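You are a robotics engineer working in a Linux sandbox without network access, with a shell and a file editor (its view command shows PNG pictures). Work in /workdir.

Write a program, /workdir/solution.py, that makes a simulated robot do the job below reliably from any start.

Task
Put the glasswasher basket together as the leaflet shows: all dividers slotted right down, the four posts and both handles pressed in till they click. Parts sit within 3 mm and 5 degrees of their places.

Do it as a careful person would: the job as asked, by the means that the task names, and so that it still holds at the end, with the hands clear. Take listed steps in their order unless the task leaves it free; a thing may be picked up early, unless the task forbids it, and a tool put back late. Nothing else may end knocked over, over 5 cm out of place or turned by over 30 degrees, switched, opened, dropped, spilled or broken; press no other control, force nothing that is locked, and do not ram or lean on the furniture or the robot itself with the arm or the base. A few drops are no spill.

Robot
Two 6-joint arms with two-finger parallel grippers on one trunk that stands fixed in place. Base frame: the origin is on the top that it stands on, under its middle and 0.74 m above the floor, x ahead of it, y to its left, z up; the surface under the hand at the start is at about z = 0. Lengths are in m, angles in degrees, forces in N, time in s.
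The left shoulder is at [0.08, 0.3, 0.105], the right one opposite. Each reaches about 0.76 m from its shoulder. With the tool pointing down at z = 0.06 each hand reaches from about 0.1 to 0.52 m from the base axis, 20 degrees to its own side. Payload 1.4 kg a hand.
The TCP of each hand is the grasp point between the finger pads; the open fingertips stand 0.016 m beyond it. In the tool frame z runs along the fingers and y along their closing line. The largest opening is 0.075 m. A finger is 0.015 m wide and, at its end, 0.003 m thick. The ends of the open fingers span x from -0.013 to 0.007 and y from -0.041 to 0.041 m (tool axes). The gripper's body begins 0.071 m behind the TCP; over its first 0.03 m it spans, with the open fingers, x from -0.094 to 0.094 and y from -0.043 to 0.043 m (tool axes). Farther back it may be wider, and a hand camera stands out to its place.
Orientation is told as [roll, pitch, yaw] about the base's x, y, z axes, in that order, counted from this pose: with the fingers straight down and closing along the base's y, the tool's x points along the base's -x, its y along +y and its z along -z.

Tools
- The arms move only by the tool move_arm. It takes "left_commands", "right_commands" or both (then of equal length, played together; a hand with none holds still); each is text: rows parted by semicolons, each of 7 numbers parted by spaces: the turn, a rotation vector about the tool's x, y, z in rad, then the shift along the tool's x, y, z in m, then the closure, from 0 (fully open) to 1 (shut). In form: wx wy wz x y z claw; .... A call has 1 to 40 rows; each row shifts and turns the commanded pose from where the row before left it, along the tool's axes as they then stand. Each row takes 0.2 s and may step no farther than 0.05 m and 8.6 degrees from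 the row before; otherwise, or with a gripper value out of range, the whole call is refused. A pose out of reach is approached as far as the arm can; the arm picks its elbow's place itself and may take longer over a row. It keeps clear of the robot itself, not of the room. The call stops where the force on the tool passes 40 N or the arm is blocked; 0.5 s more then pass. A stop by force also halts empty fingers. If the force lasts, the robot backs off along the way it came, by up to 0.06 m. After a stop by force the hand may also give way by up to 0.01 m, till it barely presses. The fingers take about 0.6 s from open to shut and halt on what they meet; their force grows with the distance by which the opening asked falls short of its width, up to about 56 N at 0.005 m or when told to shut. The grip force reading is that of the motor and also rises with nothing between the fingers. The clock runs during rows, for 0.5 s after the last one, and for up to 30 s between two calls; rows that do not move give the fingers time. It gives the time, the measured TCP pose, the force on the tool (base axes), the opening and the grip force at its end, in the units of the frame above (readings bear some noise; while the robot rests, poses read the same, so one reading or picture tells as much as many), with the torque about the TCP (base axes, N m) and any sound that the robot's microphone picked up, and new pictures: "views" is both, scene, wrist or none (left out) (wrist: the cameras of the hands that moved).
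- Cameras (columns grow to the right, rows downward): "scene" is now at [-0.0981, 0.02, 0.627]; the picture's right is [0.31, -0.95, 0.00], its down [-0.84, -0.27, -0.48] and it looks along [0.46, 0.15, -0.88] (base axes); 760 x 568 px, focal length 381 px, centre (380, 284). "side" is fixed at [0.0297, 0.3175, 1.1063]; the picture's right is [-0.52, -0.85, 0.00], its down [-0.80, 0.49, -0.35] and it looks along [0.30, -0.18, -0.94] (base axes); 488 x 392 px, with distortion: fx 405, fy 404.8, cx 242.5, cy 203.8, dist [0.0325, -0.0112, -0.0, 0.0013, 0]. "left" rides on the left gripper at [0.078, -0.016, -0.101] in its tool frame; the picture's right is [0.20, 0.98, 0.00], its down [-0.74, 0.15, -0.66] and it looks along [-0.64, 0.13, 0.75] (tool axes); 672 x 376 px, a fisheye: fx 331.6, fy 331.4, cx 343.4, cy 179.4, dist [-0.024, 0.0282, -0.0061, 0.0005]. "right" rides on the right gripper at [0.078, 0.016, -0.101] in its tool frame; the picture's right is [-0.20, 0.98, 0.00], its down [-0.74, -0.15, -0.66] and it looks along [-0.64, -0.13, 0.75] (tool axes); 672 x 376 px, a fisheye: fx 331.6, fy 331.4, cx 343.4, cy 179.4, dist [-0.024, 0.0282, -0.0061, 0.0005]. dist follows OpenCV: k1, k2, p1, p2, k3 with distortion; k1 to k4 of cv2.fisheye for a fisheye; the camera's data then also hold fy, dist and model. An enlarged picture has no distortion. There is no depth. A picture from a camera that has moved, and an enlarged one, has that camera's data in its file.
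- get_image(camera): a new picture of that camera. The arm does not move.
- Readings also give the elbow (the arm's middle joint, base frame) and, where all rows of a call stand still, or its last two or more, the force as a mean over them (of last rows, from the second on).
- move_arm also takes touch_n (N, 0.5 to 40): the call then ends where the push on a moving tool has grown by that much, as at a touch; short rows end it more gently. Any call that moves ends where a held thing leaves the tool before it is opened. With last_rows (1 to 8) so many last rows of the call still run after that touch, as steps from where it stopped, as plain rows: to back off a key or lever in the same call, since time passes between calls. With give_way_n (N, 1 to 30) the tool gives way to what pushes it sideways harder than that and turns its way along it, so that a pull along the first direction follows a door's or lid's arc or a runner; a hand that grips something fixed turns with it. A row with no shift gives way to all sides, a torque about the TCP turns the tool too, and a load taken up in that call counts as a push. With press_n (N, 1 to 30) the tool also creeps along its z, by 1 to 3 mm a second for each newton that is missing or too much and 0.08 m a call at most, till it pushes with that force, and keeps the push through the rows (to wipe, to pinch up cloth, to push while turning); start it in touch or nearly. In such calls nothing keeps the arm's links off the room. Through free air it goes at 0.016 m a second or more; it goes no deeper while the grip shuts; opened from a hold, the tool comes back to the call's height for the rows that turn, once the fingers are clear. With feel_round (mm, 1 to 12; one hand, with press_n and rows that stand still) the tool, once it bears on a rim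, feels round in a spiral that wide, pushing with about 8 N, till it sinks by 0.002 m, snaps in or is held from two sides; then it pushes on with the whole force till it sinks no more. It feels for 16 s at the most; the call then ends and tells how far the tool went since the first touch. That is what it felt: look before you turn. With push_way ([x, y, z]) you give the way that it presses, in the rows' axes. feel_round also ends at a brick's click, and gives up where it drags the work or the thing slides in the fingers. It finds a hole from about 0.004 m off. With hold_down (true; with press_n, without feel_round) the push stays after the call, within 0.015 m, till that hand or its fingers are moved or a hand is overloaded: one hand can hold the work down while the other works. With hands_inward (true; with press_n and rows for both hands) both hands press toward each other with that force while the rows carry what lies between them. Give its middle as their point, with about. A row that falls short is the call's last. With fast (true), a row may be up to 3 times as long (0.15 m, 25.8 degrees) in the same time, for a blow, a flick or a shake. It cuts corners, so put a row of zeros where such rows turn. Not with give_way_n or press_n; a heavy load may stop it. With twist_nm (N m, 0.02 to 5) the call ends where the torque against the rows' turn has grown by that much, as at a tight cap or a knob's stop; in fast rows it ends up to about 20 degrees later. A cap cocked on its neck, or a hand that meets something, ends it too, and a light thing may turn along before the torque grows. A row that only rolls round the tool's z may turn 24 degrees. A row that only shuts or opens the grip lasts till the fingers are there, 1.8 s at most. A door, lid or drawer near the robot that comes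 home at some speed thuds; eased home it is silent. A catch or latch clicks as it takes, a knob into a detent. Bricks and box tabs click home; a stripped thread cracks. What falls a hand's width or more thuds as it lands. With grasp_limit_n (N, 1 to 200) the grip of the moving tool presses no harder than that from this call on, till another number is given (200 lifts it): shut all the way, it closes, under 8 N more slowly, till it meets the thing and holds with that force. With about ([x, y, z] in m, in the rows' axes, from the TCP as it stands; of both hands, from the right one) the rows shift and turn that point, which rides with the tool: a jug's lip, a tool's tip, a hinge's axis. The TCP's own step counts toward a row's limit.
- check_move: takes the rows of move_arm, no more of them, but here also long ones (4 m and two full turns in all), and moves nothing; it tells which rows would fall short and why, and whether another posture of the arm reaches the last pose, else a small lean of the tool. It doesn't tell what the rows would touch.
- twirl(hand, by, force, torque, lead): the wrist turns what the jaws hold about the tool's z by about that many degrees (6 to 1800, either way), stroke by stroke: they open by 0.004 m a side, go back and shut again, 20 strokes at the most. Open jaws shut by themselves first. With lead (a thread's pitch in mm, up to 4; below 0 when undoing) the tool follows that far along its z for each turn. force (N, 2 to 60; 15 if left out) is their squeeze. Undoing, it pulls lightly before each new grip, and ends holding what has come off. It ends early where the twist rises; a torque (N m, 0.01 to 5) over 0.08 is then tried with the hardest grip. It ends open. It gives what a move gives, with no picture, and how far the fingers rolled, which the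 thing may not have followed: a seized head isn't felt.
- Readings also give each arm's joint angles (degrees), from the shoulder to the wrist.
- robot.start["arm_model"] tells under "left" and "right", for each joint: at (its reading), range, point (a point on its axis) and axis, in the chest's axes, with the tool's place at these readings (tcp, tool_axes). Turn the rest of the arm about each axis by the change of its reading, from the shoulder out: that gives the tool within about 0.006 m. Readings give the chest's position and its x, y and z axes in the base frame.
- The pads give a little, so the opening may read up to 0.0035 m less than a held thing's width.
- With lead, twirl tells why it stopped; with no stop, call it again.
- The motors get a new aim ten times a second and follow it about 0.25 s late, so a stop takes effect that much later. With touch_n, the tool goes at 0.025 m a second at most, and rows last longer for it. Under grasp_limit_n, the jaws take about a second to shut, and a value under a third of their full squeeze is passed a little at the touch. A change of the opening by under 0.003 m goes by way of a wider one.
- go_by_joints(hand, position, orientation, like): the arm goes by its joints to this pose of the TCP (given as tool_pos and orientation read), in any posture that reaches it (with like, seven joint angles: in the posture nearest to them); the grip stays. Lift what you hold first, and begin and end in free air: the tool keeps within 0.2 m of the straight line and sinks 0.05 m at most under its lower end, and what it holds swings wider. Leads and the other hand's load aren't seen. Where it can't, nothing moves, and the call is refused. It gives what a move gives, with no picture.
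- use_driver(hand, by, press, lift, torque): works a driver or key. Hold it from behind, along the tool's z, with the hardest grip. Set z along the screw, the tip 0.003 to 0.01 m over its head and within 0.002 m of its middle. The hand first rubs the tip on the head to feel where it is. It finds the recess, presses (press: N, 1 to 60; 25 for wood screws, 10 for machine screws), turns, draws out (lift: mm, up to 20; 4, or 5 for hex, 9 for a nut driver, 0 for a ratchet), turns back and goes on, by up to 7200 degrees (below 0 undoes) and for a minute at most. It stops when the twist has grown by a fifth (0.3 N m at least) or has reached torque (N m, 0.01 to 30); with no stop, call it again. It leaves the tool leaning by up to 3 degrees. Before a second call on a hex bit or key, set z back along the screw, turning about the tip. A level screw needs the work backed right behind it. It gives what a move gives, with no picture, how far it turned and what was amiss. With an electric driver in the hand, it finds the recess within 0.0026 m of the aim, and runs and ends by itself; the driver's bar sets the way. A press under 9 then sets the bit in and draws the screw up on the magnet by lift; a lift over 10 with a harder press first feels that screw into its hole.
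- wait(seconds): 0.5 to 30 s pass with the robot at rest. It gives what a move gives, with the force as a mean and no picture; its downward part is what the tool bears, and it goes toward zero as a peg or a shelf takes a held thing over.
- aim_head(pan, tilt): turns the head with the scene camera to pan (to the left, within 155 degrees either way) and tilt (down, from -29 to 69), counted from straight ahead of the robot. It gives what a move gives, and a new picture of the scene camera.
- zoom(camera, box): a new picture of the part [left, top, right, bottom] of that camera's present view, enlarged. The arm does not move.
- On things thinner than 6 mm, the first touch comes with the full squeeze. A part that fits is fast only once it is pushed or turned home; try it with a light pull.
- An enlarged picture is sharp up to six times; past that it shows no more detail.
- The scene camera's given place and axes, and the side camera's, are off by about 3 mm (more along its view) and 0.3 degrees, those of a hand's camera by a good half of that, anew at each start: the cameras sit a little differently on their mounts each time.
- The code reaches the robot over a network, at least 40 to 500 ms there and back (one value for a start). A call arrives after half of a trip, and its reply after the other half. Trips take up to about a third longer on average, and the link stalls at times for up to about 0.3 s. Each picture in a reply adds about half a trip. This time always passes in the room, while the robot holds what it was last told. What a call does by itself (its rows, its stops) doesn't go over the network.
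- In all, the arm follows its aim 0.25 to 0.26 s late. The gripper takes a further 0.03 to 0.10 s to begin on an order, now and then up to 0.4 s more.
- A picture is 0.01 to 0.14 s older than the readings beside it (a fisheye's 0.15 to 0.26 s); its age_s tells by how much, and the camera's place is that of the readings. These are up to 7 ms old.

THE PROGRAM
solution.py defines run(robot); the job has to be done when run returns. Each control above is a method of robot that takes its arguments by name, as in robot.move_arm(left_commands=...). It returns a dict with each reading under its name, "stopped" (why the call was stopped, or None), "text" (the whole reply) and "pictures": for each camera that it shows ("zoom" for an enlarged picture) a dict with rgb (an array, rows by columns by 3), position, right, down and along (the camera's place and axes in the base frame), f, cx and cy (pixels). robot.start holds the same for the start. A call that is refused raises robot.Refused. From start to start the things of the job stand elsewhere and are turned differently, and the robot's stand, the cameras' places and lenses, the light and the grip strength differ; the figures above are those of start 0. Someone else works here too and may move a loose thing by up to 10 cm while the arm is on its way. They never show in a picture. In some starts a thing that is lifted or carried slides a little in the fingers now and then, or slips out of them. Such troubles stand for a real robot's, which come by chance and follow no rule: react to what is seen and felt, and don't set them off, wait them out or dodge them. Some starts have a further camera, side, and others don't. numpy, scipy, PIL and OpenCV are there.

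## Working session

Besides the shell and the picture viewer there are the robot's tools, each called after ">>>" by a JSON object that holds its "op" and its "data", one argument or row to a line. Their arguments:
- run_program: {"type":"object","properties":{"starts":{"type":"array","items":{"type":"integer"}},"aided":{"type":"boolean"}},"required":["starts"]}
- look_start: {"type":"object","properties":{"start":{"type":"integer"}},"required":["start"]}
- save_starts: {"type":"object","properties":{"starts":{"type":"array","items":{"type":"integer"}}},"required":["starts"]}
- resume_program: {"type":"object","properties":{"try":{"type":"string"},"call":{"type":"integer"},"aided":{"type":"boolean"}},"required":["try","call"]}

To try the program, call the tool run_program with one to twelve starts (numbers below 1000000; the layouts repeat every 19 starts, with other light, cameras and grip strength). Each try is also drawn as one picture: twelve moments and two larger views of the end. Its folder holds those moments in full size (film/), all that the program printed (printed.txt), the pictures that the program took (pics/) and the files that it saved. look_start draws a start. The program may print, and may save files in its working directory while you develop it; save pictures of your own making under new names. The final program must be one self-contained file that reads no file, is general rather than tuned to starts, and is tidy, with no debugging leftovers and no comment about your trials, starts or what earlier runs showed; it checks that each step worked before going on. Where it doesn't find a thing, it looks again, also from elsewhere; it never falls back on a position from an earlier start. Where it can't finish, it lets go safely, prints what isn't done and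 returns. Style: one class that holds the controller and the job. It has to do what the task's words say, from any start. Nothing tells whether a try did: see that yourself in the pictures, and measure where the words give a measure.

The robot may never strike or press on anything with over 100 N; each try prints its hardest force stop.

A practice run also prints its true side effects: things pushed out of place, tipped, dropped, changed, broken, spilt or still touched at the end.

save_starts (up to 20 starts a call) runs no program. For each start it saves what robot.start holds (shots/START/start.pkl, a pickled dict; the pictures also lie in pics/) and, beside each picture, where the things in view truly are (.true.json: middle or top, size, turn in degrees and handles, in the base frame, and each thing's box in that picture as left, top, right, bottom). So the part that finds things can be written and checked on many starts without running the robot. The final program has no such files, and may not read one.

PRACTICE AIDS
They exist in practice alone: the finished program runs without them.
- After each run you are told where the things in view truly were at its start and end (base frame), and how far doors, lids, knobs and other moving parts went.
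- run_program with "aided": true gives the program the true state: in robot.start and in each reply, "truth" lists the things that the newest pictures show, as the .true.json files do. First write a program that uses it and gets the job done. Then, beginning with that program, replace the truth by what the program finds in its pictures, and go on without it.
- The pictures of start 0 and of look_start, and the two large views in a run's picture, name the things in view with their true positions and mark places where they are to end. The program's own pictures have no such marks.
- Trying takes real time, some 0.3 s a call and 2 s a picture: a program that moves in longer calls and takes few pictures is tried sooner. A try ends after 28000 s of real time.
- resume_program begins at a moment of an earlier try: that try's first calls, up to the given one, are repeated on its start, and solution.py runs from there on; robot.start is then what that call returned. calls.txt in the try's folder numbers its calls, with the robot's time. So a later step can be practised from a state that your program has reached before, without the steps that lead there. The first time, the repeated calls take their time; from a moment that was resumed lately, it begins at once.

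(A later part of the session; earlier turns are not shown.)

```bash
cd /workdir; cat src/c_vision.py src/d_arms.py
```

```text
# ---------------------------------------------------------------- pictures
# A group is a list of (shape, pose) that move as one.  A view is an undistorted picture with
# its camera, and with the things (a group) and balls that may hide something in it.

def camera_pose(picture):
    return frame(picture['position'], [picture['right'], picture['down'], picture['along']])


def white_balance(rgb):
    """Channel gains that make the commonest near-grey tone grey."""
    pixels = rgb[::4, ::4].reshape(-1, 3).astype(float)
    pixels = pixels[(pixels.min(1) > 50) & (pixels.max(1) < 245)]
    tones = pixels / pixels.mean(1, keepdims=True)
    grey = np.ones(3)
    for share in (60, 40, 30):
        off = np.linalg.norm(tones - grey, axis=1)
        grey = np.median(tones[off <= np.percentile(off, share)], axis=0)
    return np.float32(1 / grey)


def tint(rgb, colour):
    """How well pixels show a colour; from about 1 up they do."""
    r, g, b = np.moveaxis(rgb, -1, 0)
    light = (r + g + b) / 3 + 12
    if colour == 'beige':
        redness = (r - g) / light
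        return np.minimum(((r + g) / 2 - b) / light / .12,
                          np.minimum(redness / .06 + 1.6, (.36 - redness) / .1))
    if colour == 'white':
        return np.minimum(2 - np.ptp(rgb, axis=-1) / light / .14, light / 100)
    if colour == 'dark':
        return np.minimum(2 - light / 130, 2 - np.ptp(rgb, axis=-1) / light / .3)
    if colour == 'red':
        return (r - np.maximum(g, b)) / light / .5
    if colour == 'green':
        return (g - np.maximum(r, b)) / light / .18
    return (b - np.maximum(r, g)) / light / .2


def project(view, points):
    local = apply(inv(view.pose), points)
    return local[..., :2] / np.maximum(local[..., 2:], MM) * view.focal + view.centre, local


def placed(T, group):
    return [(thing, T @ local) for thing, local in group]


def corners_of(group):
    signs = np.array(list(product(SIGNS, repeat=3)))
    return np.vstack([apply(T, box[:3] + signs * box[3:]) for thing, T in group for box in thing.boxes])


def hidden(points, eye, things=(), balls=()):
    """Which points have a thing or a ball between them and the eye."""
    result = np.zeros(len(points), bool)
    for thing, T in things:
        start = apply(inv(T), points)
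        ray = (apply(inv(T), eye) - start + 1e-12)[:, None]
        low, high = ((thing.boxes[:, :3] + side * thing.boxes[:, 3:] - start[:, None]) / ray
                     for side in SIGNS)
        enter, leave = np.minimum(low, high).max(2), np.maximum(low, high).min(2)
        result |= (np.maximum(enter, 0) < np.minimum(leave, 1)).any(1)
    if len(balls):
        middles, reach = balls[:, :3] - eye, np.linalg.norm(points - eye, axis=1)
        depth = unit(points - eye) @ middles.T
        near = dot(middles, middles) - depth ** 2 < balls[:, 3] ** 2
        result |= (near & (depth > .04) & (depth < reach[:, None])).any(1)
    return result


def outline(thing, eye):
    """Place, direction and outward side of the edges that bound a thing as seen from the eye."""
    edges = thing.edges
    sight = unit(eye - edges[:, :3])
    a, b = dot(sight, edges[:, 6:9]), dot(sight, edges[:, 9:12])
    if thing is BASKET:
        edges = edges[(b > .15) & ~hidden(edges[:, :3], eye, [(thing, pose())])]
        return edges[:, :3], edges[:, 3:6], edges[:, 6:9]
    edges, sight, a, b = (values[a * b < 0] for values in (edges, sight, a, b))
    out = unit(np.abs(b)[:, None] * edges[:, 6:9] + np.abs(a)[:, None] * edges[:, 9:12])
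    points = edges[:, :3] + edges[:, 12:] * out
    steps = np.outer(SIGNS, np.geomspace(.8, 130, 26)).reshape(-1, 1)
    rays = (points / MM + (.6 + .45 * edges[:, 12:] / MM) * out)[:, None] + steps * sight[:, None]
    free = ~np.any([inside(rays).any(1) for inside in thing.inside], axis=0)
    return points[free], edges[free, 3:6], out[free]


def visible_edges(group, T, view):
    """The outlines that a view may show of a group at T, in the group's own frame.  The telling
    ones, by which a fit is judged, are those that are surely in sight."""
    eye, rows = view.pose[:3, 3], []
    cores = view.balls - np.maximum(view.balls - .01, 0) * (0, 0, 0, .4)
    for index, (thing, local) in enumerate(group):
        points, direction, out = outline(thing, apply(inv(T @ local), eye))
        others = view.things + placed(T, group[:index] + group[index + 1:])
        places = apply(T @ local, points)
        free = ~hidden(places, eye, others, cores)
        telling = ((points[:, 2] > .05) | (thing is not BASKET)) & ~hidden(places, eye, balls=view.balls)
        rows.append(np.c_[apply(local, points), direction @ local[:3, :3].T, out @ local[:3, :3].T,
                          np.full(len(points), index), telling][free])
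    return np.vstack(rows)


def match_edges(group, edges, T, view, width):
    """Looks across each edge, up to width away, for the border of its thing's colour."""
    pixels, local = project(view, apply(T, edges[:, :3]))
    tangent, outward = (project(view, apply(T, edges[:, :3] + 1e-4 * edges[:, i:i + 3]))[0] - pixels
                        for i in (3, 6))
    tangent = unit(tangent)
    normal = tangent[:, ::-1] * (-1, 1)
    spread = dot(outward, normal)
    limit = np.array(view.image.shape[1::-1]) - 4
    seen = (local[:, 2] > .02) & ((pixels > 3) & (pixels < limit)).all(1) & (np.abs(spread) > .04)
    normal = (normal * np.sign(spread)[:, None])[seen]
    edges, pixels, tangent = edges[seen], pixels[seen], tangent[seen]
    reach = np.clip(width * view.focal / local[seen, 2], 2, 24)
    match = Record(points=edges[:, :3], normal=normal, pixels=pixels, reach=reach,
                   owner=edges[:, 9].astype(int), telling=edges[:, 10] > 0, found=reach < 0)
    if not len(edges):
        return match
    offsets = np.arange(-2 * int(reach.max()) - 5, 2 * int(reach.max()) + 6) / 2
    across = pixels[:, None] + offsets[:, None] * normal[:, None]
    profile = sum(cv2.remap(view.image, np.float32(across + step * tangent[:, None]), None,
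                            cv2.INTER_CUBIC, borderMode=cv2.BORDER_REPLICATE) for step in (-.7, .7)) / 2
    change = profile[:, 4:-2] - profile[:, 2:-4]
    slope = np.sqrt(np.einsum('ijk,ijk->ij', change, change))
    offsets = offsets[3:-3]
    peak = (slope > np.roll(slope, 1, 1)) & (slope >= np.roll(slope, -1, 1)) & (slope > 4)
    peak &= np.abs(offsets) <= reach[:, None]
    peak[:, [0, -1]] = False
    row, column = np.nonzero(peak)
    inside, outside = profile[row, column], profile[row, column + 6]
    merit = np.sqrt(np.minimum(slope[row, column], 40)) * np.exp(-(offsets[column] / reach[row]) ** 2)
    for index, (thing, _) in enumerate(group):
        own = match.owner[row] == index
        within = tint(inside[own], thing.colour)
        if thing is BASKET:
            merit[own] *= (within > .7) & ((inside[own] - outside[own]) @ (.5, .5, -1) > 0)
        else:
            merit[own] *= (within > .8) * np.where(tint(outside[own], thing.colour) < .8 * within, 1, .25)
    score = np.zeros_like(slope)
    score[row, column] = merit
    best = np.maximum(score.argmax(1), 1)
    a, b, c = (slope[np.arange(len(best)), best + i] for i in (-1, 0, 1))
    offset = offsets[best] + np.clip((a - c) / np.minimum(a - 2 * b + c, -1e-6), -1, 1) / 4
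    match.pixels, match.found = pixels + offset[:, None] * normal, score.max(1) > 0
    return match


def doubt(axes, turn, shift):
    """How far something may be turned (degrees) and shifted (mm) in the frame axes."""
    return Record(axes=axes, sigma=np.r_[np.ones(3) * turn * DEG, np.ones(3) * shift * MM])


def moved(sightings, doubts, state):
    """The move for each doubt, and the pose that each sighting's group then has."""
    moves = [d.axes @ pose(state[..., i, 3:], state[..., i, :3]) @ inv(d.axes) for i, d in enumerate(doubts)]
    return moves, [reduce(np.matmul, [*map(np.linalg.matrix_power, moves, senses), guess])
                   for _, guess, _, senses in sightings]


def refine(sightings, doubts, state):
    """Finds the moves, one for each doubt, that lay the edges of the sightings on those seen.

    A sighting is a group, its guessed pose, a view, and for each doubt whether it moves the
    group (1), the camera (-1) or neither against the other (0).
    """
    weight = np.diag(np.hstack([d.sigma for d in doubts]) ** -2.)
    moves, places = moved(sightings, doubts, state)
    for width in (8, 5, 3, 1.5, 1):
        if width in (8, 1.5):
            edges = [visible_edges(group, T, view) for (group, _, view, _), T in zip(sightings, places)]
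        matches = [match_edges(group, e, T, view, width * MM)
                   for (group, _, view, _), e, T in zip(sightings, edges, places)]
        for _ in range(3):
            matrix, vector = weight.copy(), weight @ state.ravel()
            for (_, _, view, senses), m, T in zip(sightings, matches, places):
                points = apply(T, m.points)
                pixels, local = project(view, points)
                depth = np.maximum(local[:, 2:], MM)
                m.error = dot(pixels - m.pixels, m.normal)
                pull = np.c_[m.normal, -dot(m.normal, local[:, :2] / depth)] * view.focal / depth
                pull = pull @ view.pose[:3, :3].T
                slopes = np.hstack([sense * values @ d.axes[:3, :3] for sense, d in zip(senses, doubts)
                                    for values in (np.cross(points - d.axes[:3, 3], pull), pull)])
                trust = m.found / (1 + (4 * m.error / m.reach) ** 2) / np.maximum(1, m.reach / 3) ** 2
                matrix += slopes.T @ (slopes * trust[:, None])
                vector += slopes.T @ (trust * m.error)
            state = state - np.linalg.solve(matrix, vector).reshape(-1, 6)
            moves, places = moved(sightings, doubts, state)
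    for m in matches:
        m.hit = m.found & (np.abs(m.error) < .4 * m.reach + .2)
    hits, seen = np.array([((m.hit & m.telling).sum(), m.telling.sum()) for m in matches]).T
    shares = hits / np.maximum(seen, 20)
    quality = np.average(shares, weights=np.minimum(seen, 50) + 1)
    return Record(moves=moves, pose=places[0], places=places, state=state, matches=matches, shares=shares,
                  quality=quality, merit=quality - .003 * np.sum(state.ravel() ** 2 @ weight))


def beginnings(sightings, doubts):
    """Of many random moves, those that lay the shapes best on their colours."""
    probes = []
    for group, guess, view, _ in sightings:
        edges = visible_edges(group, guess, view)
        pixels, local = project(view, apply(guess, edges[:, :3]))
        size = np.array(view.image.shape[1::-1])
        edges = edges[(np.abs(pixels / size - .5) < .6).all(1) & (local[:, 2] > .02) & (edges[:, 10] > 0)]
        small = cv2.resize(view.image, None, fx=.25, fy=.25, interpolation=cv2.INTER_AREA)
        masks = []
        for thing, _ in group:
            mask = np.clip(tint(small, thing.colour), 0, 1)
            if thing is BASKET:
                mask *= small.mean(2) / (np.percentile(mask * small.mean(2), 97) + 1)
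            masks.append(cv2.GaussianBlur(mask, (0, 0), 1.5))
        probes.append((edges[::len(edges) // 120 + 1], np.array(masks), view))
    random, sigma = np.random.default_rng(0), np.array([d.sigma for d in doubts])
    best = np.zeros((80, len(doubts), 6))
    for spread in (1, .4, .25, .15):
        states = np.repeat(best, 25, 0) + spread * random.normal(size=(2000, len(doubts), 6))
        score = -.002 * (states ** 2).sum((1, 2))
        for (edges, masks, view), T in zip(probes, moved(sightings, doubts, states * sigma)[1]):
            for side in SIGNS:
                pixels = project(view, apply(T, edges[:, :3] + side * .005 * edges[:, 6:9]))[0] / 4
                column, row = np.moveaxis(np.clip(pixels, 0, np.array(masks.shape[:0:-1]) - 1).astype(int), -1, 0)
                score -= side * masks[edges[:, 9].astype(int), row, column].sum(1) / max(len(edges), 20)
        best = states[np.argsort(-score)[:len(best)]]
    chosen = []
    for state in best:
        if all(np.abs(state - other).max() > .6 for other in chosen):
            chosen.append(state)
    return chosen * sigma


def solve(sightings, doubts, enough=.75, tries=4, start=0):
    """The best of several refinements."""
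    best = refine(sightings, doubts, np.zeros((len(doubts), 6)) + start)
    if best.quality < enough:
        for state in beginnings(sightings, doubts)[:tries]:
            best = max(best, refine(sightings, doubts, state), key=lambda result: result.merit)
            if best.quality >= enough:
                break
    return best


def fit(group, view, guess, turn, shift, **options):
    """The pose of a group near a guess."""
    return solve([(group, guess, view, [1])], [doubt(guess, turn, shift)], **options)


def search(group, view, count=4):
    """The likeliest poses on the table for a group, judged by where its colours show."""
    cell, border = .005, 45
    xs, ys = np.arange(-.3, 1.15, cell), np.arange(-1, 1.1, cell)
    ground = np.stack(np.meshgrid(xs, ys, [0], indexing='ij'), -1)[:, :, 0]
    covered = np.ones(view.image.shape[:2], np.float32)
    if view.things:
        hull = cv2.convexHull(np.int32(project(view, corners_of(view.things))[0]))
        cv2.fillConvexPoly(covered, hull, 0)
    light = view.image.mean(2) + 12
    darker = np.minimum(4 - 4 * light / cv2.blur(light, (25, 25)), tint(view.image, 'dark')) / 2
    layers, spots = {}, []
    for thing, local in group:
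        for x, y, z in apply(local, thing.spots):
            key = thing.colour, round(z, 3)
            if key not in layers:
                mask = darker if thing.colour == 'dark' else 2 * tint(view.image, thing.colour) - 1
                mask = np.clip(mask, 0, 1) * covered
                layer = cv2.remap(mask, np.float32(project(view, ground + z * Z)[0]), None, cv2.INTER_LINEAR)
                layers[key] = cv2.GaussianBlur(layer, (0, 0), .7) * (.1 if thing.colour == 'white' else 1)
            spots.append((layers[key], complex(x, y) / cell))
    peaks = []
    for yaw in np.arange(0, 360, 3) * DEG:
        score = np.zeros((len(xs) - 2 * border, len(ys) - 2 * border), np.float32)
        for layer, spot in spots:
            spot = spot * np.exp(1j * yaw) + border * (1 + 1j)
            score += layer[round(spot.real):, round(spot.imag):][:score.shape[0], :score.shape[1]]
        i, j = np.unravel_index(score.argmax(), score.shape)
        peaks.append((score[i, j], pose(ground[i + border, j + border], yaw * Z)))
    chosen = []
    for _, T in sorted(peaks, key=lambda peak: -peak[0]):
        if len(chosen) < count and all(np.abs(T - other).max() > .08 for other in chosen):
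            chosen.append(T)
    return chosen


# ---------------------------------------------------------------- arms

JOINTS = [0, 1, 3, 4, 5, 6]
STIFFNESS = np.array([80, 80, 80, 10, 10, 10])  # N m per radian
MAST = [(Record(boxes=np.array([(0, 0, .06, .045, .045, .06)])), pose()),
        (Record(boxes=np.array([(0, 0, .27, .028, .028, .27)])), pose(.1 * Z, -22 * DEG * Y))]


def arm_geometry(start, side):
    model = start['arm_model'][side]
    chest = frame(start['chest position'], start['chest axes'])
    arm = Record(side=side, sign=1 if side == 'left' else -1,
                 at=np.radians(model['at'])[JOINTS], limits=np.radians(model['range'])[JOINTS],
                 points=apply(chest, np.array(model['point'])[JOINTS]),
                 axes=unit(np.array(model['axis'])[JOINTS]) @ chest[:3, :3].T,
                 tool=chest @ frame(model['tcp'], model['tool_axes']))
    base, shoulder, elbow, cuff, wrist, roll = arm.points
    arm.wrist = wrist + arm.axes[4] * dot(roll - wrist, arm.axes[4])
    arm.straight = arm.at[2] - np.arccos(dot(unit(elbow - shoulder), unit(cuff - elbow)))
    arm.limits += np.array([1, -1]) * DEG
    arm.limits[2, 0] = arm.straight + 9 * DEG
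    arm.foot = np.array([(*base[:2] + (0, y), .04, .045) for y in (-.07, .07)])
    motor = unit(wrist - arm.wrist)
    links = [(0, base * (1, 1, .5), shoulder, 2, .06), (1, shoulder, elbow, 5, .045),
             (2, elbow, cuff, 5, .045), (3, cuff, arm.wrist, 2, .042),
             (3, arm.wrist + .05 * motor, arm.wrist + .075 * motor, 2, .04)]
    arm.links = [(link, np.c_[np.linspace(a, b, count), [radius] * count])
                 for link, a, b, count, radius in links]
    return arm


def link_poses(arm, q):
    T = pose(turn=(q - arm.at)[..., None] * arm.axes)
    T[..., :3, 3] = arm.points - (T[..., :3, :3] @ arm.points[..., None])[..., 0]
    for i in range(1, 6):
        T[..., i, :, :] = T[..., i - 1, :, :] @ T[..., i, :, :]
    return T


def tool_at(arm, q):
    return link_poses(arm, q)[..., 5, :, :] @ arm.tool


def jacobian(arm, q):
    """Shift and turn of the tool for a turn of each joint."""
    links = link_poses(arm, q)
    axes = (links[:, :3, :3] @ arm.axes[..., None])[..., 0]
    points = apply(links, arm.points[:, None])[:, 0]
    return np.c_[np.cross(axes, (links[5] @ arm.tool)[:3, 3] - points), axes].T


def joints_for(arm, tools):
    """Joint angles, with the elbow up, for tool poses or as near to them as the arm gets."""
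    def in_plane(vector, normal):
        return dot(vector, np.cross(normal, Z)) - 1j * vector[..., 2]

    motion = tools @ inv(arm.tool)
    rotation = motion[..., :3, :3]
    base, shoulder, elbow, cuff = arm.points[:4]
    pitch_axis, swing_axis, roll_axis = arm.axes[3:]
    wrist = rotation @ arm.wrist + motion[..., :3, 3] - base
    normal = unit(np.cross(Z, wrist))
    roll = rotation @ roll_axis
    swing = unit(np.cross(normal, roll))
    root, upper, fore, neck, ahead = in_plane(np.array(
        [shoulder - base, elbow - shoulder, cuff - elbow, arm.wrist - cuff, swing_axis]), pitch_axis)
    pitch = in_plane(swing, normal) / ahead
    span = in_plane(wrist, normal) - root - neck * pitch
    bend = (np.abs(span) ** 2 - abs(upper) ** 2 - abs(fore) ** 2) / (2 * abs(upper * fore))
    bend = np.arccos(np.clip(bend, -1, np.cos(arm.limits[2, 0] - arm.straight))) - np.angle(fore / upper)
    lean = np.angle(span) - np.angle(upper + fore * np.exp(1j * bend))
    own = (swing[..., None, :] @ rotation)[..., 0, :]
    q = arm.at + np.stack([
        np.arctan2(np.cross(pitch_axis, normal) @ arm.axes[0], normal @ pitch_axis),
        lean, bend, np.angle(pitch) - lean - bend,
        np.arccos(np.clip(dot(normal, roll), -1, 1)) - np.arccos(dot(pitch_axis, roll_axis)),
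        np.arctan2(np.cross(own, swing_axis) @ roll_axis, own @ swing_axis)], -1)
    return np.clip((q + np.pi) % (2 * np.pi) - np.pi, *arm.limits.T)


def slack(arm, q):
    """Degrees left to the nearest joint limit; 2 mm of stretch or of room ahead of the base count as one."""
    room = np.minimum(q - arm.limits[:, 0], arm.limits[:, 1] - q) / DEG
    stretch = np.cos((arm.limits[2, 0] - arm.straight) / 2) - np.cos((q[..., 2] - arm.straight) / 2)
    links = link_poses(arm, q)
    wrist = apply(links[..., 3, :, :], [arm.wrist])[..., 0, :] - arm.points[0]
    ahead = dot(wrist, links[..., 0, :3, :3] @ np.cross(arm.axes[1], Z))
    room[..., 4] -= 12
    return np.minimum(room.min(-1), np.minimum(stretch * .51, ahead - .05) / .002)


def hand_balls(sign, opening):
    """Balls (place, radius) that fill a gripper and its camera, in the tool's frame."""
    balls = []
    for z, far, count in ((14, -5, 4), (9, -12, 4), (3, -19, 4), (-6, -29, 5),
                          (-17, -43, 5), (-31, -64, 5), (-46, -90, 6)):
        radius = 1.5 + .18 * (16 - z)
        balls += [(x, side * (opening / MM / 2 + radius), z, radius) for side in SIGNS
                  for x in np.linspace(8 - radius, far + radius, count)]
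    balls += [(x, y, -71, 15) for x in (-79, -55, -30, -6) for y in (-29, 0, 29)]
    balls += [(-44, 0, z, 31) for z in (-105, -135)] + [(-78, 0, -96, 19)]
    balls += [(x, -sign * 12, -115, 9) for x in (0, 20, 40, 60)] + [(86, -sign * 16, -111, 18)]
    return np.array(balls) * MM


def carried(T, balls):
    places = apply(T, balls[:, :3])
    return np.concatenate([places, np.broadcast_to(balls[:, 3:], places.shape[:-1] + (1,))], -1)


def link_balls(arm, q):
    links = link_poses(arm, q)
    return np.concatenate([carried(links[..., i, :, :], balls) for i, balls in arm.links], -2)


def gap(balls, others):
    """Least distance between sets of balls."""
    a, b = balls[..., :3], others[..., :3]
    squares = dot(a, a)[..., None] + dot(b, b)[..., None, :] - 2 * a @ np.swapaxes(b, -1, -2)
    return (np.sqrt(np.abs(squares)) - balls[..., 3:] - others[..., None, :, 3]).min((-1, -2))


def clearance(balls, things):
    """Least distance from each set of balls to the table and the things, up to 5 cm."""
    every = np.float32(balls.reshape(-1, 4))
    room = np.minimum(every[:, 2] - every[:, 3], .05)
    for thing, T in things:
        local = apply(np.float32(inv(T)), every[:, :3])
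        low = (thing.boxes[:, :3] - thing.boxes[:, 3:]).min(0) - .05
        high = (thing.boxes[:, :3] + thing.boxes[:, 3:]).max(0) + .05
        near = np.flatnonzero(np.maximum(low - local, local - high).max(1) < every[:, 3])
        beyond = np.abs(local[near, None] - thing.boxes[:, :3]) - thing.boxes[:, 3:]
        apart = np.linalg.norm(np.maximum(beyond, 0), axis=2) + np.minimum(beyond.max(2), 0)
        room[near] = np.minimum(room[near], apart.min(1) - every[near, 3])
    return room.reshape(balls.shape[:-1]).min(-1)


def corrected(arm, tools, sense=1):
    """True poses of the hand for poses as read (sense 1), or the other way round (sense -1)."""
    wrist = link_poses(arm, joints_for(arm, tools))[..., 4, :3, :3]
    result = pose(turn=sense * wrist @ arm.twist) @ tools
    result[..., :3, 3] = tools[..., :3, 3] + sense * arm.offset
    return result
```

```bash
cd /workdir; cat src/e_job.py
```

```text
# ---------------------------------------------------------------- the job

FULL_OPENING = .075
HOVER = .03
RELAY_COST, IMPOSSIBLE = 5, 1000
ATTEMPTS = 6


def raised(T, height):
    return pose(height * Z) @ T


def over(tools, top):
    """Poses above these from which a hand can safely look at a part with this top."""
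    back = tools @ pose(-.025 * Z)
    return pose(np.maximum(0, top + .038 - back[..., 2:3, 3]) * Z) @ back


def on_table(T):
    return pose(T[:3, 3] * (1, 1, 0), turn_of(T) * Z)


def sits(kind, T, place):
    """Whether a part that was seen at T is in this place."""
    return T is not None and np.abs(apply(inv(place) @ T, kind.ends) - kind.ends).max() < .004


def penalty(shortfall):
    return np.maximum(shortfall, 0) ** 2


class BasketAssembly:
    """The controller and the job.  A step that fails raises RuntimeError."""

    def __init__(self, robot):
        self.robot, self.state = robot, robot.start
        self.pictures = dict(robot.start['pictures'])
        self.gains = {name: white_balance(picture['rgb']) for name, picture in self.pictures.items()}
        self.arms = [arm_geometry(robot.start, side) for side in ('left', 'right')]
        for arm in self.arms:
            arm.command = self.reading(arm)
            arm.mount = inv(arm.command) @ camera_pose(self.pictures[arm.side])
            arm.opening, arm.load, arm.in_step, arm.tried = FULL_OPENING, None, False, []
            arm.twist, arm.offset, arm.offsets = np.zeros(3), np.zeros(3), []
        self.levelling, self.heading = pose(), 0
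        self.basket = None
        self.seated, self.loose = [], []
        self.snapped = False
        self.failures = (RuntimeError, robot.Refused)
        self.pans = [Record(pose=None, racks=racks, parts=list(stock)) for racks, stock in zip(RACKS, STOCKS)]
        self.fixtures = list(MAST)

    # ------------------------------------------------------------ readings

    def reading(self, arm):
        angles = Rotation.from_euler('xyz', self.state[arm.side + '_orientation'], degrees=True)
        return pose(self.state[arm.side + '_tool_pos'], angles.as_rotvec()) @ HAND_DOWN

    def joints(self, arm):
        return np.radians(self.state[arm.side + '_joint angles'])[JOINTS]

    def upward_force(self, arm):
        return self.state[arm.side + '_force'][2]

    def tool(self, arm):
        return corrected(arm, self.reading(arm))

    def other(self, arm):
        return self.arms[arm is self.arms[0]]

    def eye(self):
        return apply(self.levelling, self.pictures['scene']['position'])

    def body(self, arm):
        hand = hand_balls(arm.sign, self.state[arm.side + '_gripper_width'])
        return np.vstack([arm.foot, link_balls(arm, self.joints(arm)), carried(self.tool(arm), hand)])

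    def assembly(self):
        return [(BASKET, pose())] + self.seated + self.loose

    def things(self):
        """All that stands on the table, as far as it is known."""
        things = list(self.fixtures)
        if self.basket is not None:
            things += placed(self.basket, self.assembly())
        for pan in self.pans:
            if pan.pose is not None:
                things += placed(pan.pose, [(PAN, pose())] + pan.racks + pan.parts)
        return things

    def loads(self):
        return [(arm.load.kind, self.tool(arm) @ inv(arm.load.grip)) for arm in self.arms if arm.load]

    # ------------------------------------------------------------ moving

    def play(self, arm, commands, rest=2):
        """Sends the hand through these poses, as read, or as near to them as it gets."""
        commands = list(commands) or [arm.command]
        commands = tool_at(arm, joints_for(arm, np.array(commands + commands[-1:] * rest)))
        closure = np.clip(1 - arm.opening / FULL_OPENING, 0, 1)
        for batch in np.split(commands, range(40, len(commands), 40)):
            steps = inv([arm.command, *batch[:-1]]) @ batch
            rows = np.c_[turn_of(steps), steps[:, :3, 3], np.full(len(steps), closure)]
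            text = '; '.join(' '.join(f'{value:.6f}' for value in row) for row in rows)
            self.state = self.robot.move_arm(**{arm.side + '_commands': text})
            arm.command = batch[-1]
            self.snapped |= 'snap' in self.state['text']
            if self.state['stopped'] or 'out of reach' in self.state['text']:
                arm.command, arm.in_step = self.reading(arm), False
                raise RuntimeError(self.state['stopped'] or f'the {arm.side} arm fell short')
            if arm.load and not self.holds(arm, arm.load.kind):
                raise RuntimeError(f'the {arm.load.kind.name} has slipped out')

    def holds(self, arm, kind):
        return max(kind.thickness - .0045, .001) < self.state[arm.side + '_gripper_width'] < kind.thickness + .003

    def get_in_step(self, arm):
        """Rows count from the robot's commanded pose; this makes that pose known."""
        here = {'position': 'tool_pos', 'orientation': 'orientation', 'like': 'joint angles'}
        reading = self.reading(arm)
        with suppress(self.robot.Refused):
            self.state = self.robot.go_by_joints(hand=arm.side, **{
                name: list(self.state[f'{arm.side}_{key}']) for name, key in here.items()})
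            arm.command, arm.in_step = reading, True

    def glide(self, arm, *commands, step=.012, **options):
        way = []
        for start, end in zip((arm.command,) + commands, commands):
            way += between(start, end, step)
        self.play(arm, way, **options)

    def set_opening(self, arm, opening):
        arm.opening = opening
        self.play(arm, [], rest=4)

    def settle(self, arm, tool):
        """Brings the hand to a nearby true pose, making up for the joints' friction."""
        target = corrected(arm, tool, -1)
        for share in (1, .9, .7, .7):
            miss = inv(self.reading(arm)) @ target
            if np.linalg.norm(miss[:3, 3]) < 1.5 * MM and np.linalg.norm(turn_of(miss)) < .8 * DEG:
                return
            self.glide(arm, arm.command @ pose(share * miss[:3, 3], share * turn_of(miss)))
            lag = np.linalg.norm((arm.command - self.reading(arm))[:3, 3])
            if lag > (.02 if self.upward_force(arm) > 7 else .035):
                raise RuntimeError(f'the {arm.side} hand is held up')

    def route(self, arm, start, end):
        """Joint angles along a short way that keeps the hand and its load clear."""
        things, neighbour = self.things(), self.body(self.other(arm))
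        own = hand_balls(arm.sign, max(arm.opening, self.state[arm.side + '_gripper_width']))
        if arm.load:
            own = np.vstack([own, carried(inv(arm.load.grip), arm.load.kind.balls)])

        def dense(corners, count):
            share = np.linspace(0, 1, count, endpoint=False)[:, None]
            return np.vstack([a + share * (b - a) for a, b in zip(corners, corners[1:])] + [end])

        def judge(vias):
            q = dense([start, *vias, end], 9)
            tools, links = corrected(arm, tool_at(arm, q)), link_balls(arm, q)
            balls = np.concatenate([carried(tools, own), links[:, 7:]], 1)
            room = np.minimum(clearance(balls, things), gap(balls, neighbour) - .01)
            room = np.min([room, gap(carried(tools, own), links[:, :7]), gap(carried(tools, own), arm.foot)], 0)
            steps = np.linalg.norm(np.diff(balls[:, ::6, :3], axis=0), axis=2).max(1)
            gone = np.r_[0, steps.cumsum()]
            wanted = np.minimum(.03, np.minimum(room[0] + .25 * gone, room[-1] + .25 * (gone[-1] - gone)))
            risk = penalty((wanted - room) / .005).max() + penalty(1 - slack(arm, q[1:-1])).max()
            return gone[-1] + risk, risk, vias

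        def drawn_back(q, height):
            for _ in range(3):
                slopes = jacobian(arm, q) * np.array([1, 1, 1, .2, .2, .2])[:, None]
                slopes[:, 3] *= q[3] < arm.limits[3, 1] - 8 * DEG
                q = q + slopes.T @ np.linalg.solve(slopes @ slopes.T + 1e-4 * np.eye(6), np.r_[Z, 0 * Z]) * height / 3
            return q

        best = judge([start + (end - start) / 3, end + (start - end) / 3])
        for a, b in product((.03, .07, .12), repeat=2):
            if best[1] > .1:
                best = min(best, judge([drawn_back(start, a), drawn_back(end, b)]), key=lambda way: way[0])
        random = np.random.default_rng(0)
        for attempt in range(250):
            if best[1] < .1 + attempt / 200:
                break
            change = random.normal(size=(2, 6)) * random.choice([3, 8, 20]) * DEG * (random.random((2, 6)) < .5)
            best = min(best, judge(best[2] + change), key=lambda way: way[0])
        if best[1] > 25:
            raise RuntimeError(f'no clear way for the {arm.side} arm')
        return dense([start, *best[2], end], 40)

    def travel(self, arm, tool):
        """Takes the hand through free air to a true pose."""
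        if not arm.in_step:
            self.get_in_step(arm)
        if arm.offsets:
            arm.offset = min(arm.offsets, key=lambda known: np.linalg.norm(known[0] - tool[:3, 3]))[1]
        target = corrected(arm, tool, -1)
        end = joints_for(arm, target)
        if np.linalg.norm((tool_at(arm, end) - target)[:3, 3]) > .015:
            raise RuntimeError(f'the {arm.side} arm does not reach there')
        way = tool_at(arm, self.route(arm, self.joints(arm), end))
        steps = inv(way[:-1]) @ way[1:]
        length = np.r_[0, np.maximum(np.linalg.norm(steps[:, :3, 3], axis=1) / .03,
                                     np.linalg.norm(turn_of(steps), axis=1) / (6 * DEG)).cumsum()]
        rows = np.arange(int(length[-1]) + 4)
        pace = np.minimum(1, (np.minimum(rows, rows[::-1]) + 1) / 4).cumsum()
        marks = np.searchsorted(length, pace[:-1] / pace[-1] * length[-1])
        self.glide(arm, *way[marks], target, step=.045)

    def park(self, arm):
        """Takes the arm out of the head camera's sight of the work."""
        place = arm.points[0] * (1, 1, 0) + (.24, .02 * arm.sign, .38)
        if np.linalg.norm(self.tool(arm)[:3, 3] - place) > .03:
            self.travel(arm, pose(place, -80 * DEG * Y) @ HAND_DOWN)

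    # ------------------------------------------------------------ looking

    def aim_head(self, heading):
        before = camera_pose(self.pictures['scene'])
        self.state = self.robot.aim_head(pan=float(heading), tilt=55)
        self.pictures['scene'] = self.state['pictures']['scene']
        turn = camera_pose(self.pictures['scene']) @ inv(before)
        self.levelling, self.heading = turn @ self.levelling @ inv(turn), heading

    def look_round(self, find, name):
        """Calls find with the head turned this way and that till it gives something."""
        for heading in (self.heading, self.heading, 45, -45, 0):
            self.aim_head(heading)
            found = find()
            if found is not None:
                return found
        raise RuntimeError(name + ' is not in sight')

    def view(self, camera, picture, correction):
        image = cv2.GaussianBlur(picture['rgb'].astype(np.float32) * self.gains[camera], (0, 0), .8)
        return Record(image=image, pose=correction @ camera_pose(picture), focal=picture['f'],
                      centre=np.array([picture['cx'], picture['cy']]), things=[],
                      balls=np.vstack([self.body(arm) for arm in self.arms]))

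    def scene_view(self, points=None):
        """The head camera's picture, enlarged round these points."""
        whole = self.view('scene', self.pictures['scene'], self.levelling)
        size = np.array(whole.image.shape[1::-1])
        pixels = np.array([0 * size, size]) if points is None else project(whole, points)[0]
        half = size / 2 * np.clip(((np.ptp(pixels, axis=0) + 24) / size).max(), 1 / 6, 1)
        middle = np.clip((pixels.min(0) + pixels.max(0)) / 2, half, size - half)
        box = [int(value) for value in (*(middle - half), *(middle + half))]
        return self.view('scene', self.robot.zoom(camera='scene', box=box)['pictures']['zoom'], self.levelling)

    def wrist_view(self, arm):
        height, width = self.pictures[arm.side]['rgb'].shape[:2]
        box = [int(.14 * width), 0, int(.86 * width), int(.7 * height)]
        picture = self.robot.zoom(camera=arm.side, box=box)['pictures']['zoom']
        return self.view(arm.side, picture, self.tool(arm) @ inv(self.reading(arm)))

    def learn_hand(self, arm, tool):
        """Notes how far the true pose of the hand is from its reading."""
        reading = self.reading(arm)
        wrist = link_poses(arm, self.joints(arm))[4, :3, :3]
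        arm.twist, arm.offset = turn_of(tool @ inv(reading)) @ wrist, (tool - reading)[:3, 3]
        arm.offsets = [known for known in arm.offsets if np.linalg.norm(known[0] - tool[:3, 3]) > .05]
        arm.offsets.append((tool[:3, 3], arm.offset))

    def locate_hand(self, arm, group, where, things=()):
        """Learns where the hand truly is from its camera's view of a group with a known pose."""
        view, tool = self.wrist_view(arm), self.tool(arm)
        view.things = list(things)
        result = solve([(group, where, view, [-1])], [doubt(tool, 1.5 if arm.offsets else 3, 6)], tries=8)
        if result.quality < .5:
            raise RuntimeError(f'the camera of the {arm.side} hand does not show what it should')
        self.learn_hand(arm, result.moves[0] @ tool)

    def search_basket(self):
        """Searches all that the head camera sees for the basket."""
        for guess in search([(BASKET, pose())], self.scene_view()):
            if self.basket is not None and dot(guess[:3, 0], self.basket[:3, 0]) < 0:
                guess = guess @ flat(0, 0, 0, 180)
            view = self.scene_view(apply(guess, corners_of([(BASKET, pose())])))
            view.things = self.loads()
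            result = fit(self.assembly(), view, guess, (.4, .4, 2), 8)
            if result.quality > .5:
                return result.pose
        return None

    def find_basket(self):
        """Finds the basket, faces it and corrects the head camera's pose by it."""
        seen = self.look_round(self.search_basket, 'the basket')
        self.heading = .7 * np.arctan2(seen[1, 3], seen[0, 3]) / DEG
        self.level_camera(self.look_round(self.search_basket, 'the basket'))

    def level_camera(self, seen):
        """Corrects the head camera's pose so that the basket stands flat on the table."""
        eye = self.eye()
        upright = pose(turn=np.cross(seen[:3, 2], Z))
        ray = upright[:3, :3] @ (seen[:3, 3] - eye)
        self.basket = upright @ seen
        self.basket[:3, 3] = eye - ray * eye[2] / ray[2]
        self.levelling = self.basket @ inv(seen) @ self.levelling

    def check_basket(self, view):
        """Follows the basket in a scene view; tells how well it shows near its last place."""
        view.things = self.loads()
        result = fit(self.assembly(), view, on_table(self.basket), (.15, .15, 1), (4, 4, .5), enough=.6)
        if result.quality > .55:
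            self.basket = result.pose
        return result.quality

    def basket_view(self, parts=()):
        return self.scene_view(corners_of(placed(self.basket, [(BASKET, pose()), *parts])))

    def follow_basket(self, parts=()):
        """A view of the basket and these parts; if the basket has been moved, it is searched for."""
        view = self.basket_view(parts)
        if self.check_basket(view) > .65:
            return view
        self.find_basket()
        return self.basket_view(parts)

    def measure_pan(self, pan, guess):
        """Measures where a pan near this pose and the parts in it stand."""
        group, others = pan.racks + pan.parts, placed(self.basket, self.assembly()) + self.loads()
        view = self.scene_view(apply(guess, corners_of(group)))
        view.things = others
        result = fit(group, view, guess, (.3, .3, 2), (6, 6, 1.5))
        if result.quality < .55:
            return None
        pan.pose = on_table(result.pose)
        for index, (kind, local) in enumerate(pan.parts):
            view.things = others + placed(result.pose, pan.racks + pan.parts[:index] + pan.parts[index + 1:])
            own = fit([(kind, pose())], view, result.pose @ local, .1, (.2 if kind.pins else 4, .2, .2), enough=.6)
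            if own.quality > .55:
                pan.parts[index] = kind, inv(result.pose) @ own.pose
        return pan

    def search_pan(self, pan):
        view = self.scene_view()
        view.things = placed(self.basket, self.assembly()) + self.loads()
        guesses = search(pan.racks + pan.parts, view)
        return next((pan for guess in guesses if self.measure_pan(pan, guess)), None)

    def find_pan(self, pan):
        if pan.pose is None or not self.measure_pan(pan, pan.pose):
            ahead = self.heading
            self.look_round(lambda: self.search_pan(pan), 'a pan')
            self.aim_head(ahead)

    def sight_load(self, arm):
        """Measures the hand and the part in it against the basket; gives the part's pose.
        The part stays between the pads, but its weight may have drawn it down or turned it."""
        load, tool = arm.load, self.tool(arm)
        guess, held = tool @ inv(load.first_grip), [(load.kind, pose())]
        nearby = self.basket @ pose(np.clip(apply(inv(self.basket), guess[:3, 3]), -.1, .1) * (1, 1, 0) + .07 * Z)
        scene = self.scene_view(np.vstack([corners_of(placed(tool @ inv(load.grip), held)),
                                           apply(nearby, np.array(rectangle(0, 0, .1, .06)) @ [X, Y])]))
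        from_above = self.check_basket(scene)
        wrist = self.wrist_view(arm)
        beyond = Record(**{**vars(wrist), 'things': self.loads()})
        scene.things = wrist.things = placed(self.basket, self.assembly())
        sightings = [(held, guess, scene, (1, 1)), (held, guess, wrist, (0, 1)),
                     (self.assembly(), self.basket, beyond, (-1, 0))]
        pads = guess @ pose(load.first_grip[:3, 3])
        result = solve(sightings, [doubt(tool, 1, 4), doubt(pads, load.kind.play, (.7, 1, 7))],
                       start=np.outer((0, 1), load.slide))
        if result.quality < .5 or (from_above + result.shares[2]) / 2 < .56:
            raise RuntimeError(f'the {load.kind.name} and the basket are not seen as they should be')
        load.slide = result.state[1]
        self.learn_hand(arm, result.moves[0] @ tool)
        load.grip = inv(result.pose) @ result.moves[0] @ tool
        return result.pose

    # ------------------------------------------------------------ planning

    def stance_costs(self, arm, tools, opening, away, things):
        """How awkward it is for the hand to work at each pose and to get away from it."""
        shape, tools = tools.shape[:-2], tools.reshape(-1, 4, 4)
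        costs = np.full(len(tools), np.inf)
        stations = np.stack([tools, away(tools)], 1)
        targets = corrected(arm, stations, -1)
        q = joints_for(arm, targets)
        short = np.linalg.norm((tool_at(arm, q) - targets) * (.2, .2, .2, 1), axis=(2, 3))
        room = (slack(arm, q) - short / MM).min(1)
        able = room > -9
        if able.any():
            hand, as_read = (carried(T[able], hand_balls(arm.sign, opening)) for T in (stations, targets))
            links, feet = link_balls(arm, q[able]), np.vstack([each.foot for each in self.arms])
            balls = np.concatenate([hand, links[..., 7:, :]], 2)
            own = np.minimum(gap(hand, links[..., :7, :]), gap(as_read, feet))
            free = np.min([clearance(balls, things), own - .004,
                           gap(balls[..., ::3, :], self.body(self.other(arm))) - .002], (0, 2))
            costs[able] = np.where(free > -3 * MM, penalty((12 - room[able]) / 3)
                                   + penalty((12 - free / MM) / 5) + penalty(2.5 - free / MM), np.inf)
        return costs.reshape(shape)

    def fitting_costs(self, arm, kind, place, grips):
        """For each grip, the least cost of fitting the part, and the pose that it then has."""
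        goals = self.basket @ place @ kind.turns
        tools = goals[:, None] @ grips
        costs = self.stance_costs(arm, tools, kind.thickness + .012,
                                  lambda T: raised(T, kind.entry + HOVER), self.things() + [(kind, goals[0])])
        hand, eye = hand_balls(arm.sign, kind.thickness), self.eye()
        for i, j in np.argwhere(np.isfinite(costs)):
            tool = raised(tools[i, j], kind.entry)
            balls = np.vstack([carried(tool, hand), link_balls(arm, joints_for(arm, tool))])
            costs[i, j] += 4 * hidden(apply(raised(goals[i], kind.entry), kind.spots), eye, balls=balls).mean()
        tilt = np.arccos(np.clip(-grips[:, 2, 2], -1, 1)) / DEG
        costs += (grips[:, 0, 3] / .04) ** 2 + ((tilt - 20) / 25) ** 2
        return costs.min(0), goals[costs.argmin(0)]

    def taking_costs(self, arm, kind, where):
        """For each grip, the least cost of taking the part from there, and the hand's pose for it."""
        top = corners_of([(kind, where)])[:, 2].max()
        tools = where @ kind.turns[:, None] @ kind.grips
        costs = self.stance_costs(arm, tools, kind.thickness + .016, lambda T: over(T, top),
                                  self.things() + [(kind, where)])
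        for failed in arm.tried:
            costs += 10 * np.exp(-np.sum(((tools - failed) * (5, 5, 5, 40)) ** 2, (-1, -2)))
        return costs.min(0) + (kind.grips[:, 0, 3] / .1) ** 2, where @ kind.turns[costs.argmin(0)]

    def plan(self, kind, sources, places, first=None):
        """Shares the places out among the parts and plans the hardest move, or that of the first part.
        If no arm does well both at a part and at its place, the part is first stood in another place."""
        def table(costs, poses):
            return np.array([[costs(arm, T)[0] for arm in self.arms] for T in poses])

        put = table(lambda arm, place: self.fitting_costs(arm, kind, place, kind.grips), places)
        take = table(lambda arm, T: self.taking_costs(arm, kind, T), sources + [self.basket @ T for T in places])
        moves = np.minimum(take[:, None] + put, IMPOSSIBLE)
        direct, onward = np.split(moves.min((2, 3)), [len(sources)])
        ways = direct[..., None] + np.where(np.eye(len(places)), 0, RELAY_COST + onward)
        costs = ways.min(1)
        source, goal = max(zip(*linear_sum_assignment(costs)),
                           key=lambda pair: (pair[0] == first, costs[pair] % IMPOSSIBLE))
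        if costs[source, goal] >= IMPOSSIBLE:
            raise RuntimeError(f'no way to bring a {kind.name} to its place')
        place = ways[source, :, goal].argmin()
        side, grip = np.unravel_index(moves[source, place].argmin(), moves.shape[2:])
        return Record(arm=self.arms[side], source=source, grip=kind.grips[grip], place=places[place], goal=places[goal],
                      pose=self.taking_costs(self.arms[side], kind, sources[source])[1][grip], cost=costs[source, goal])
```

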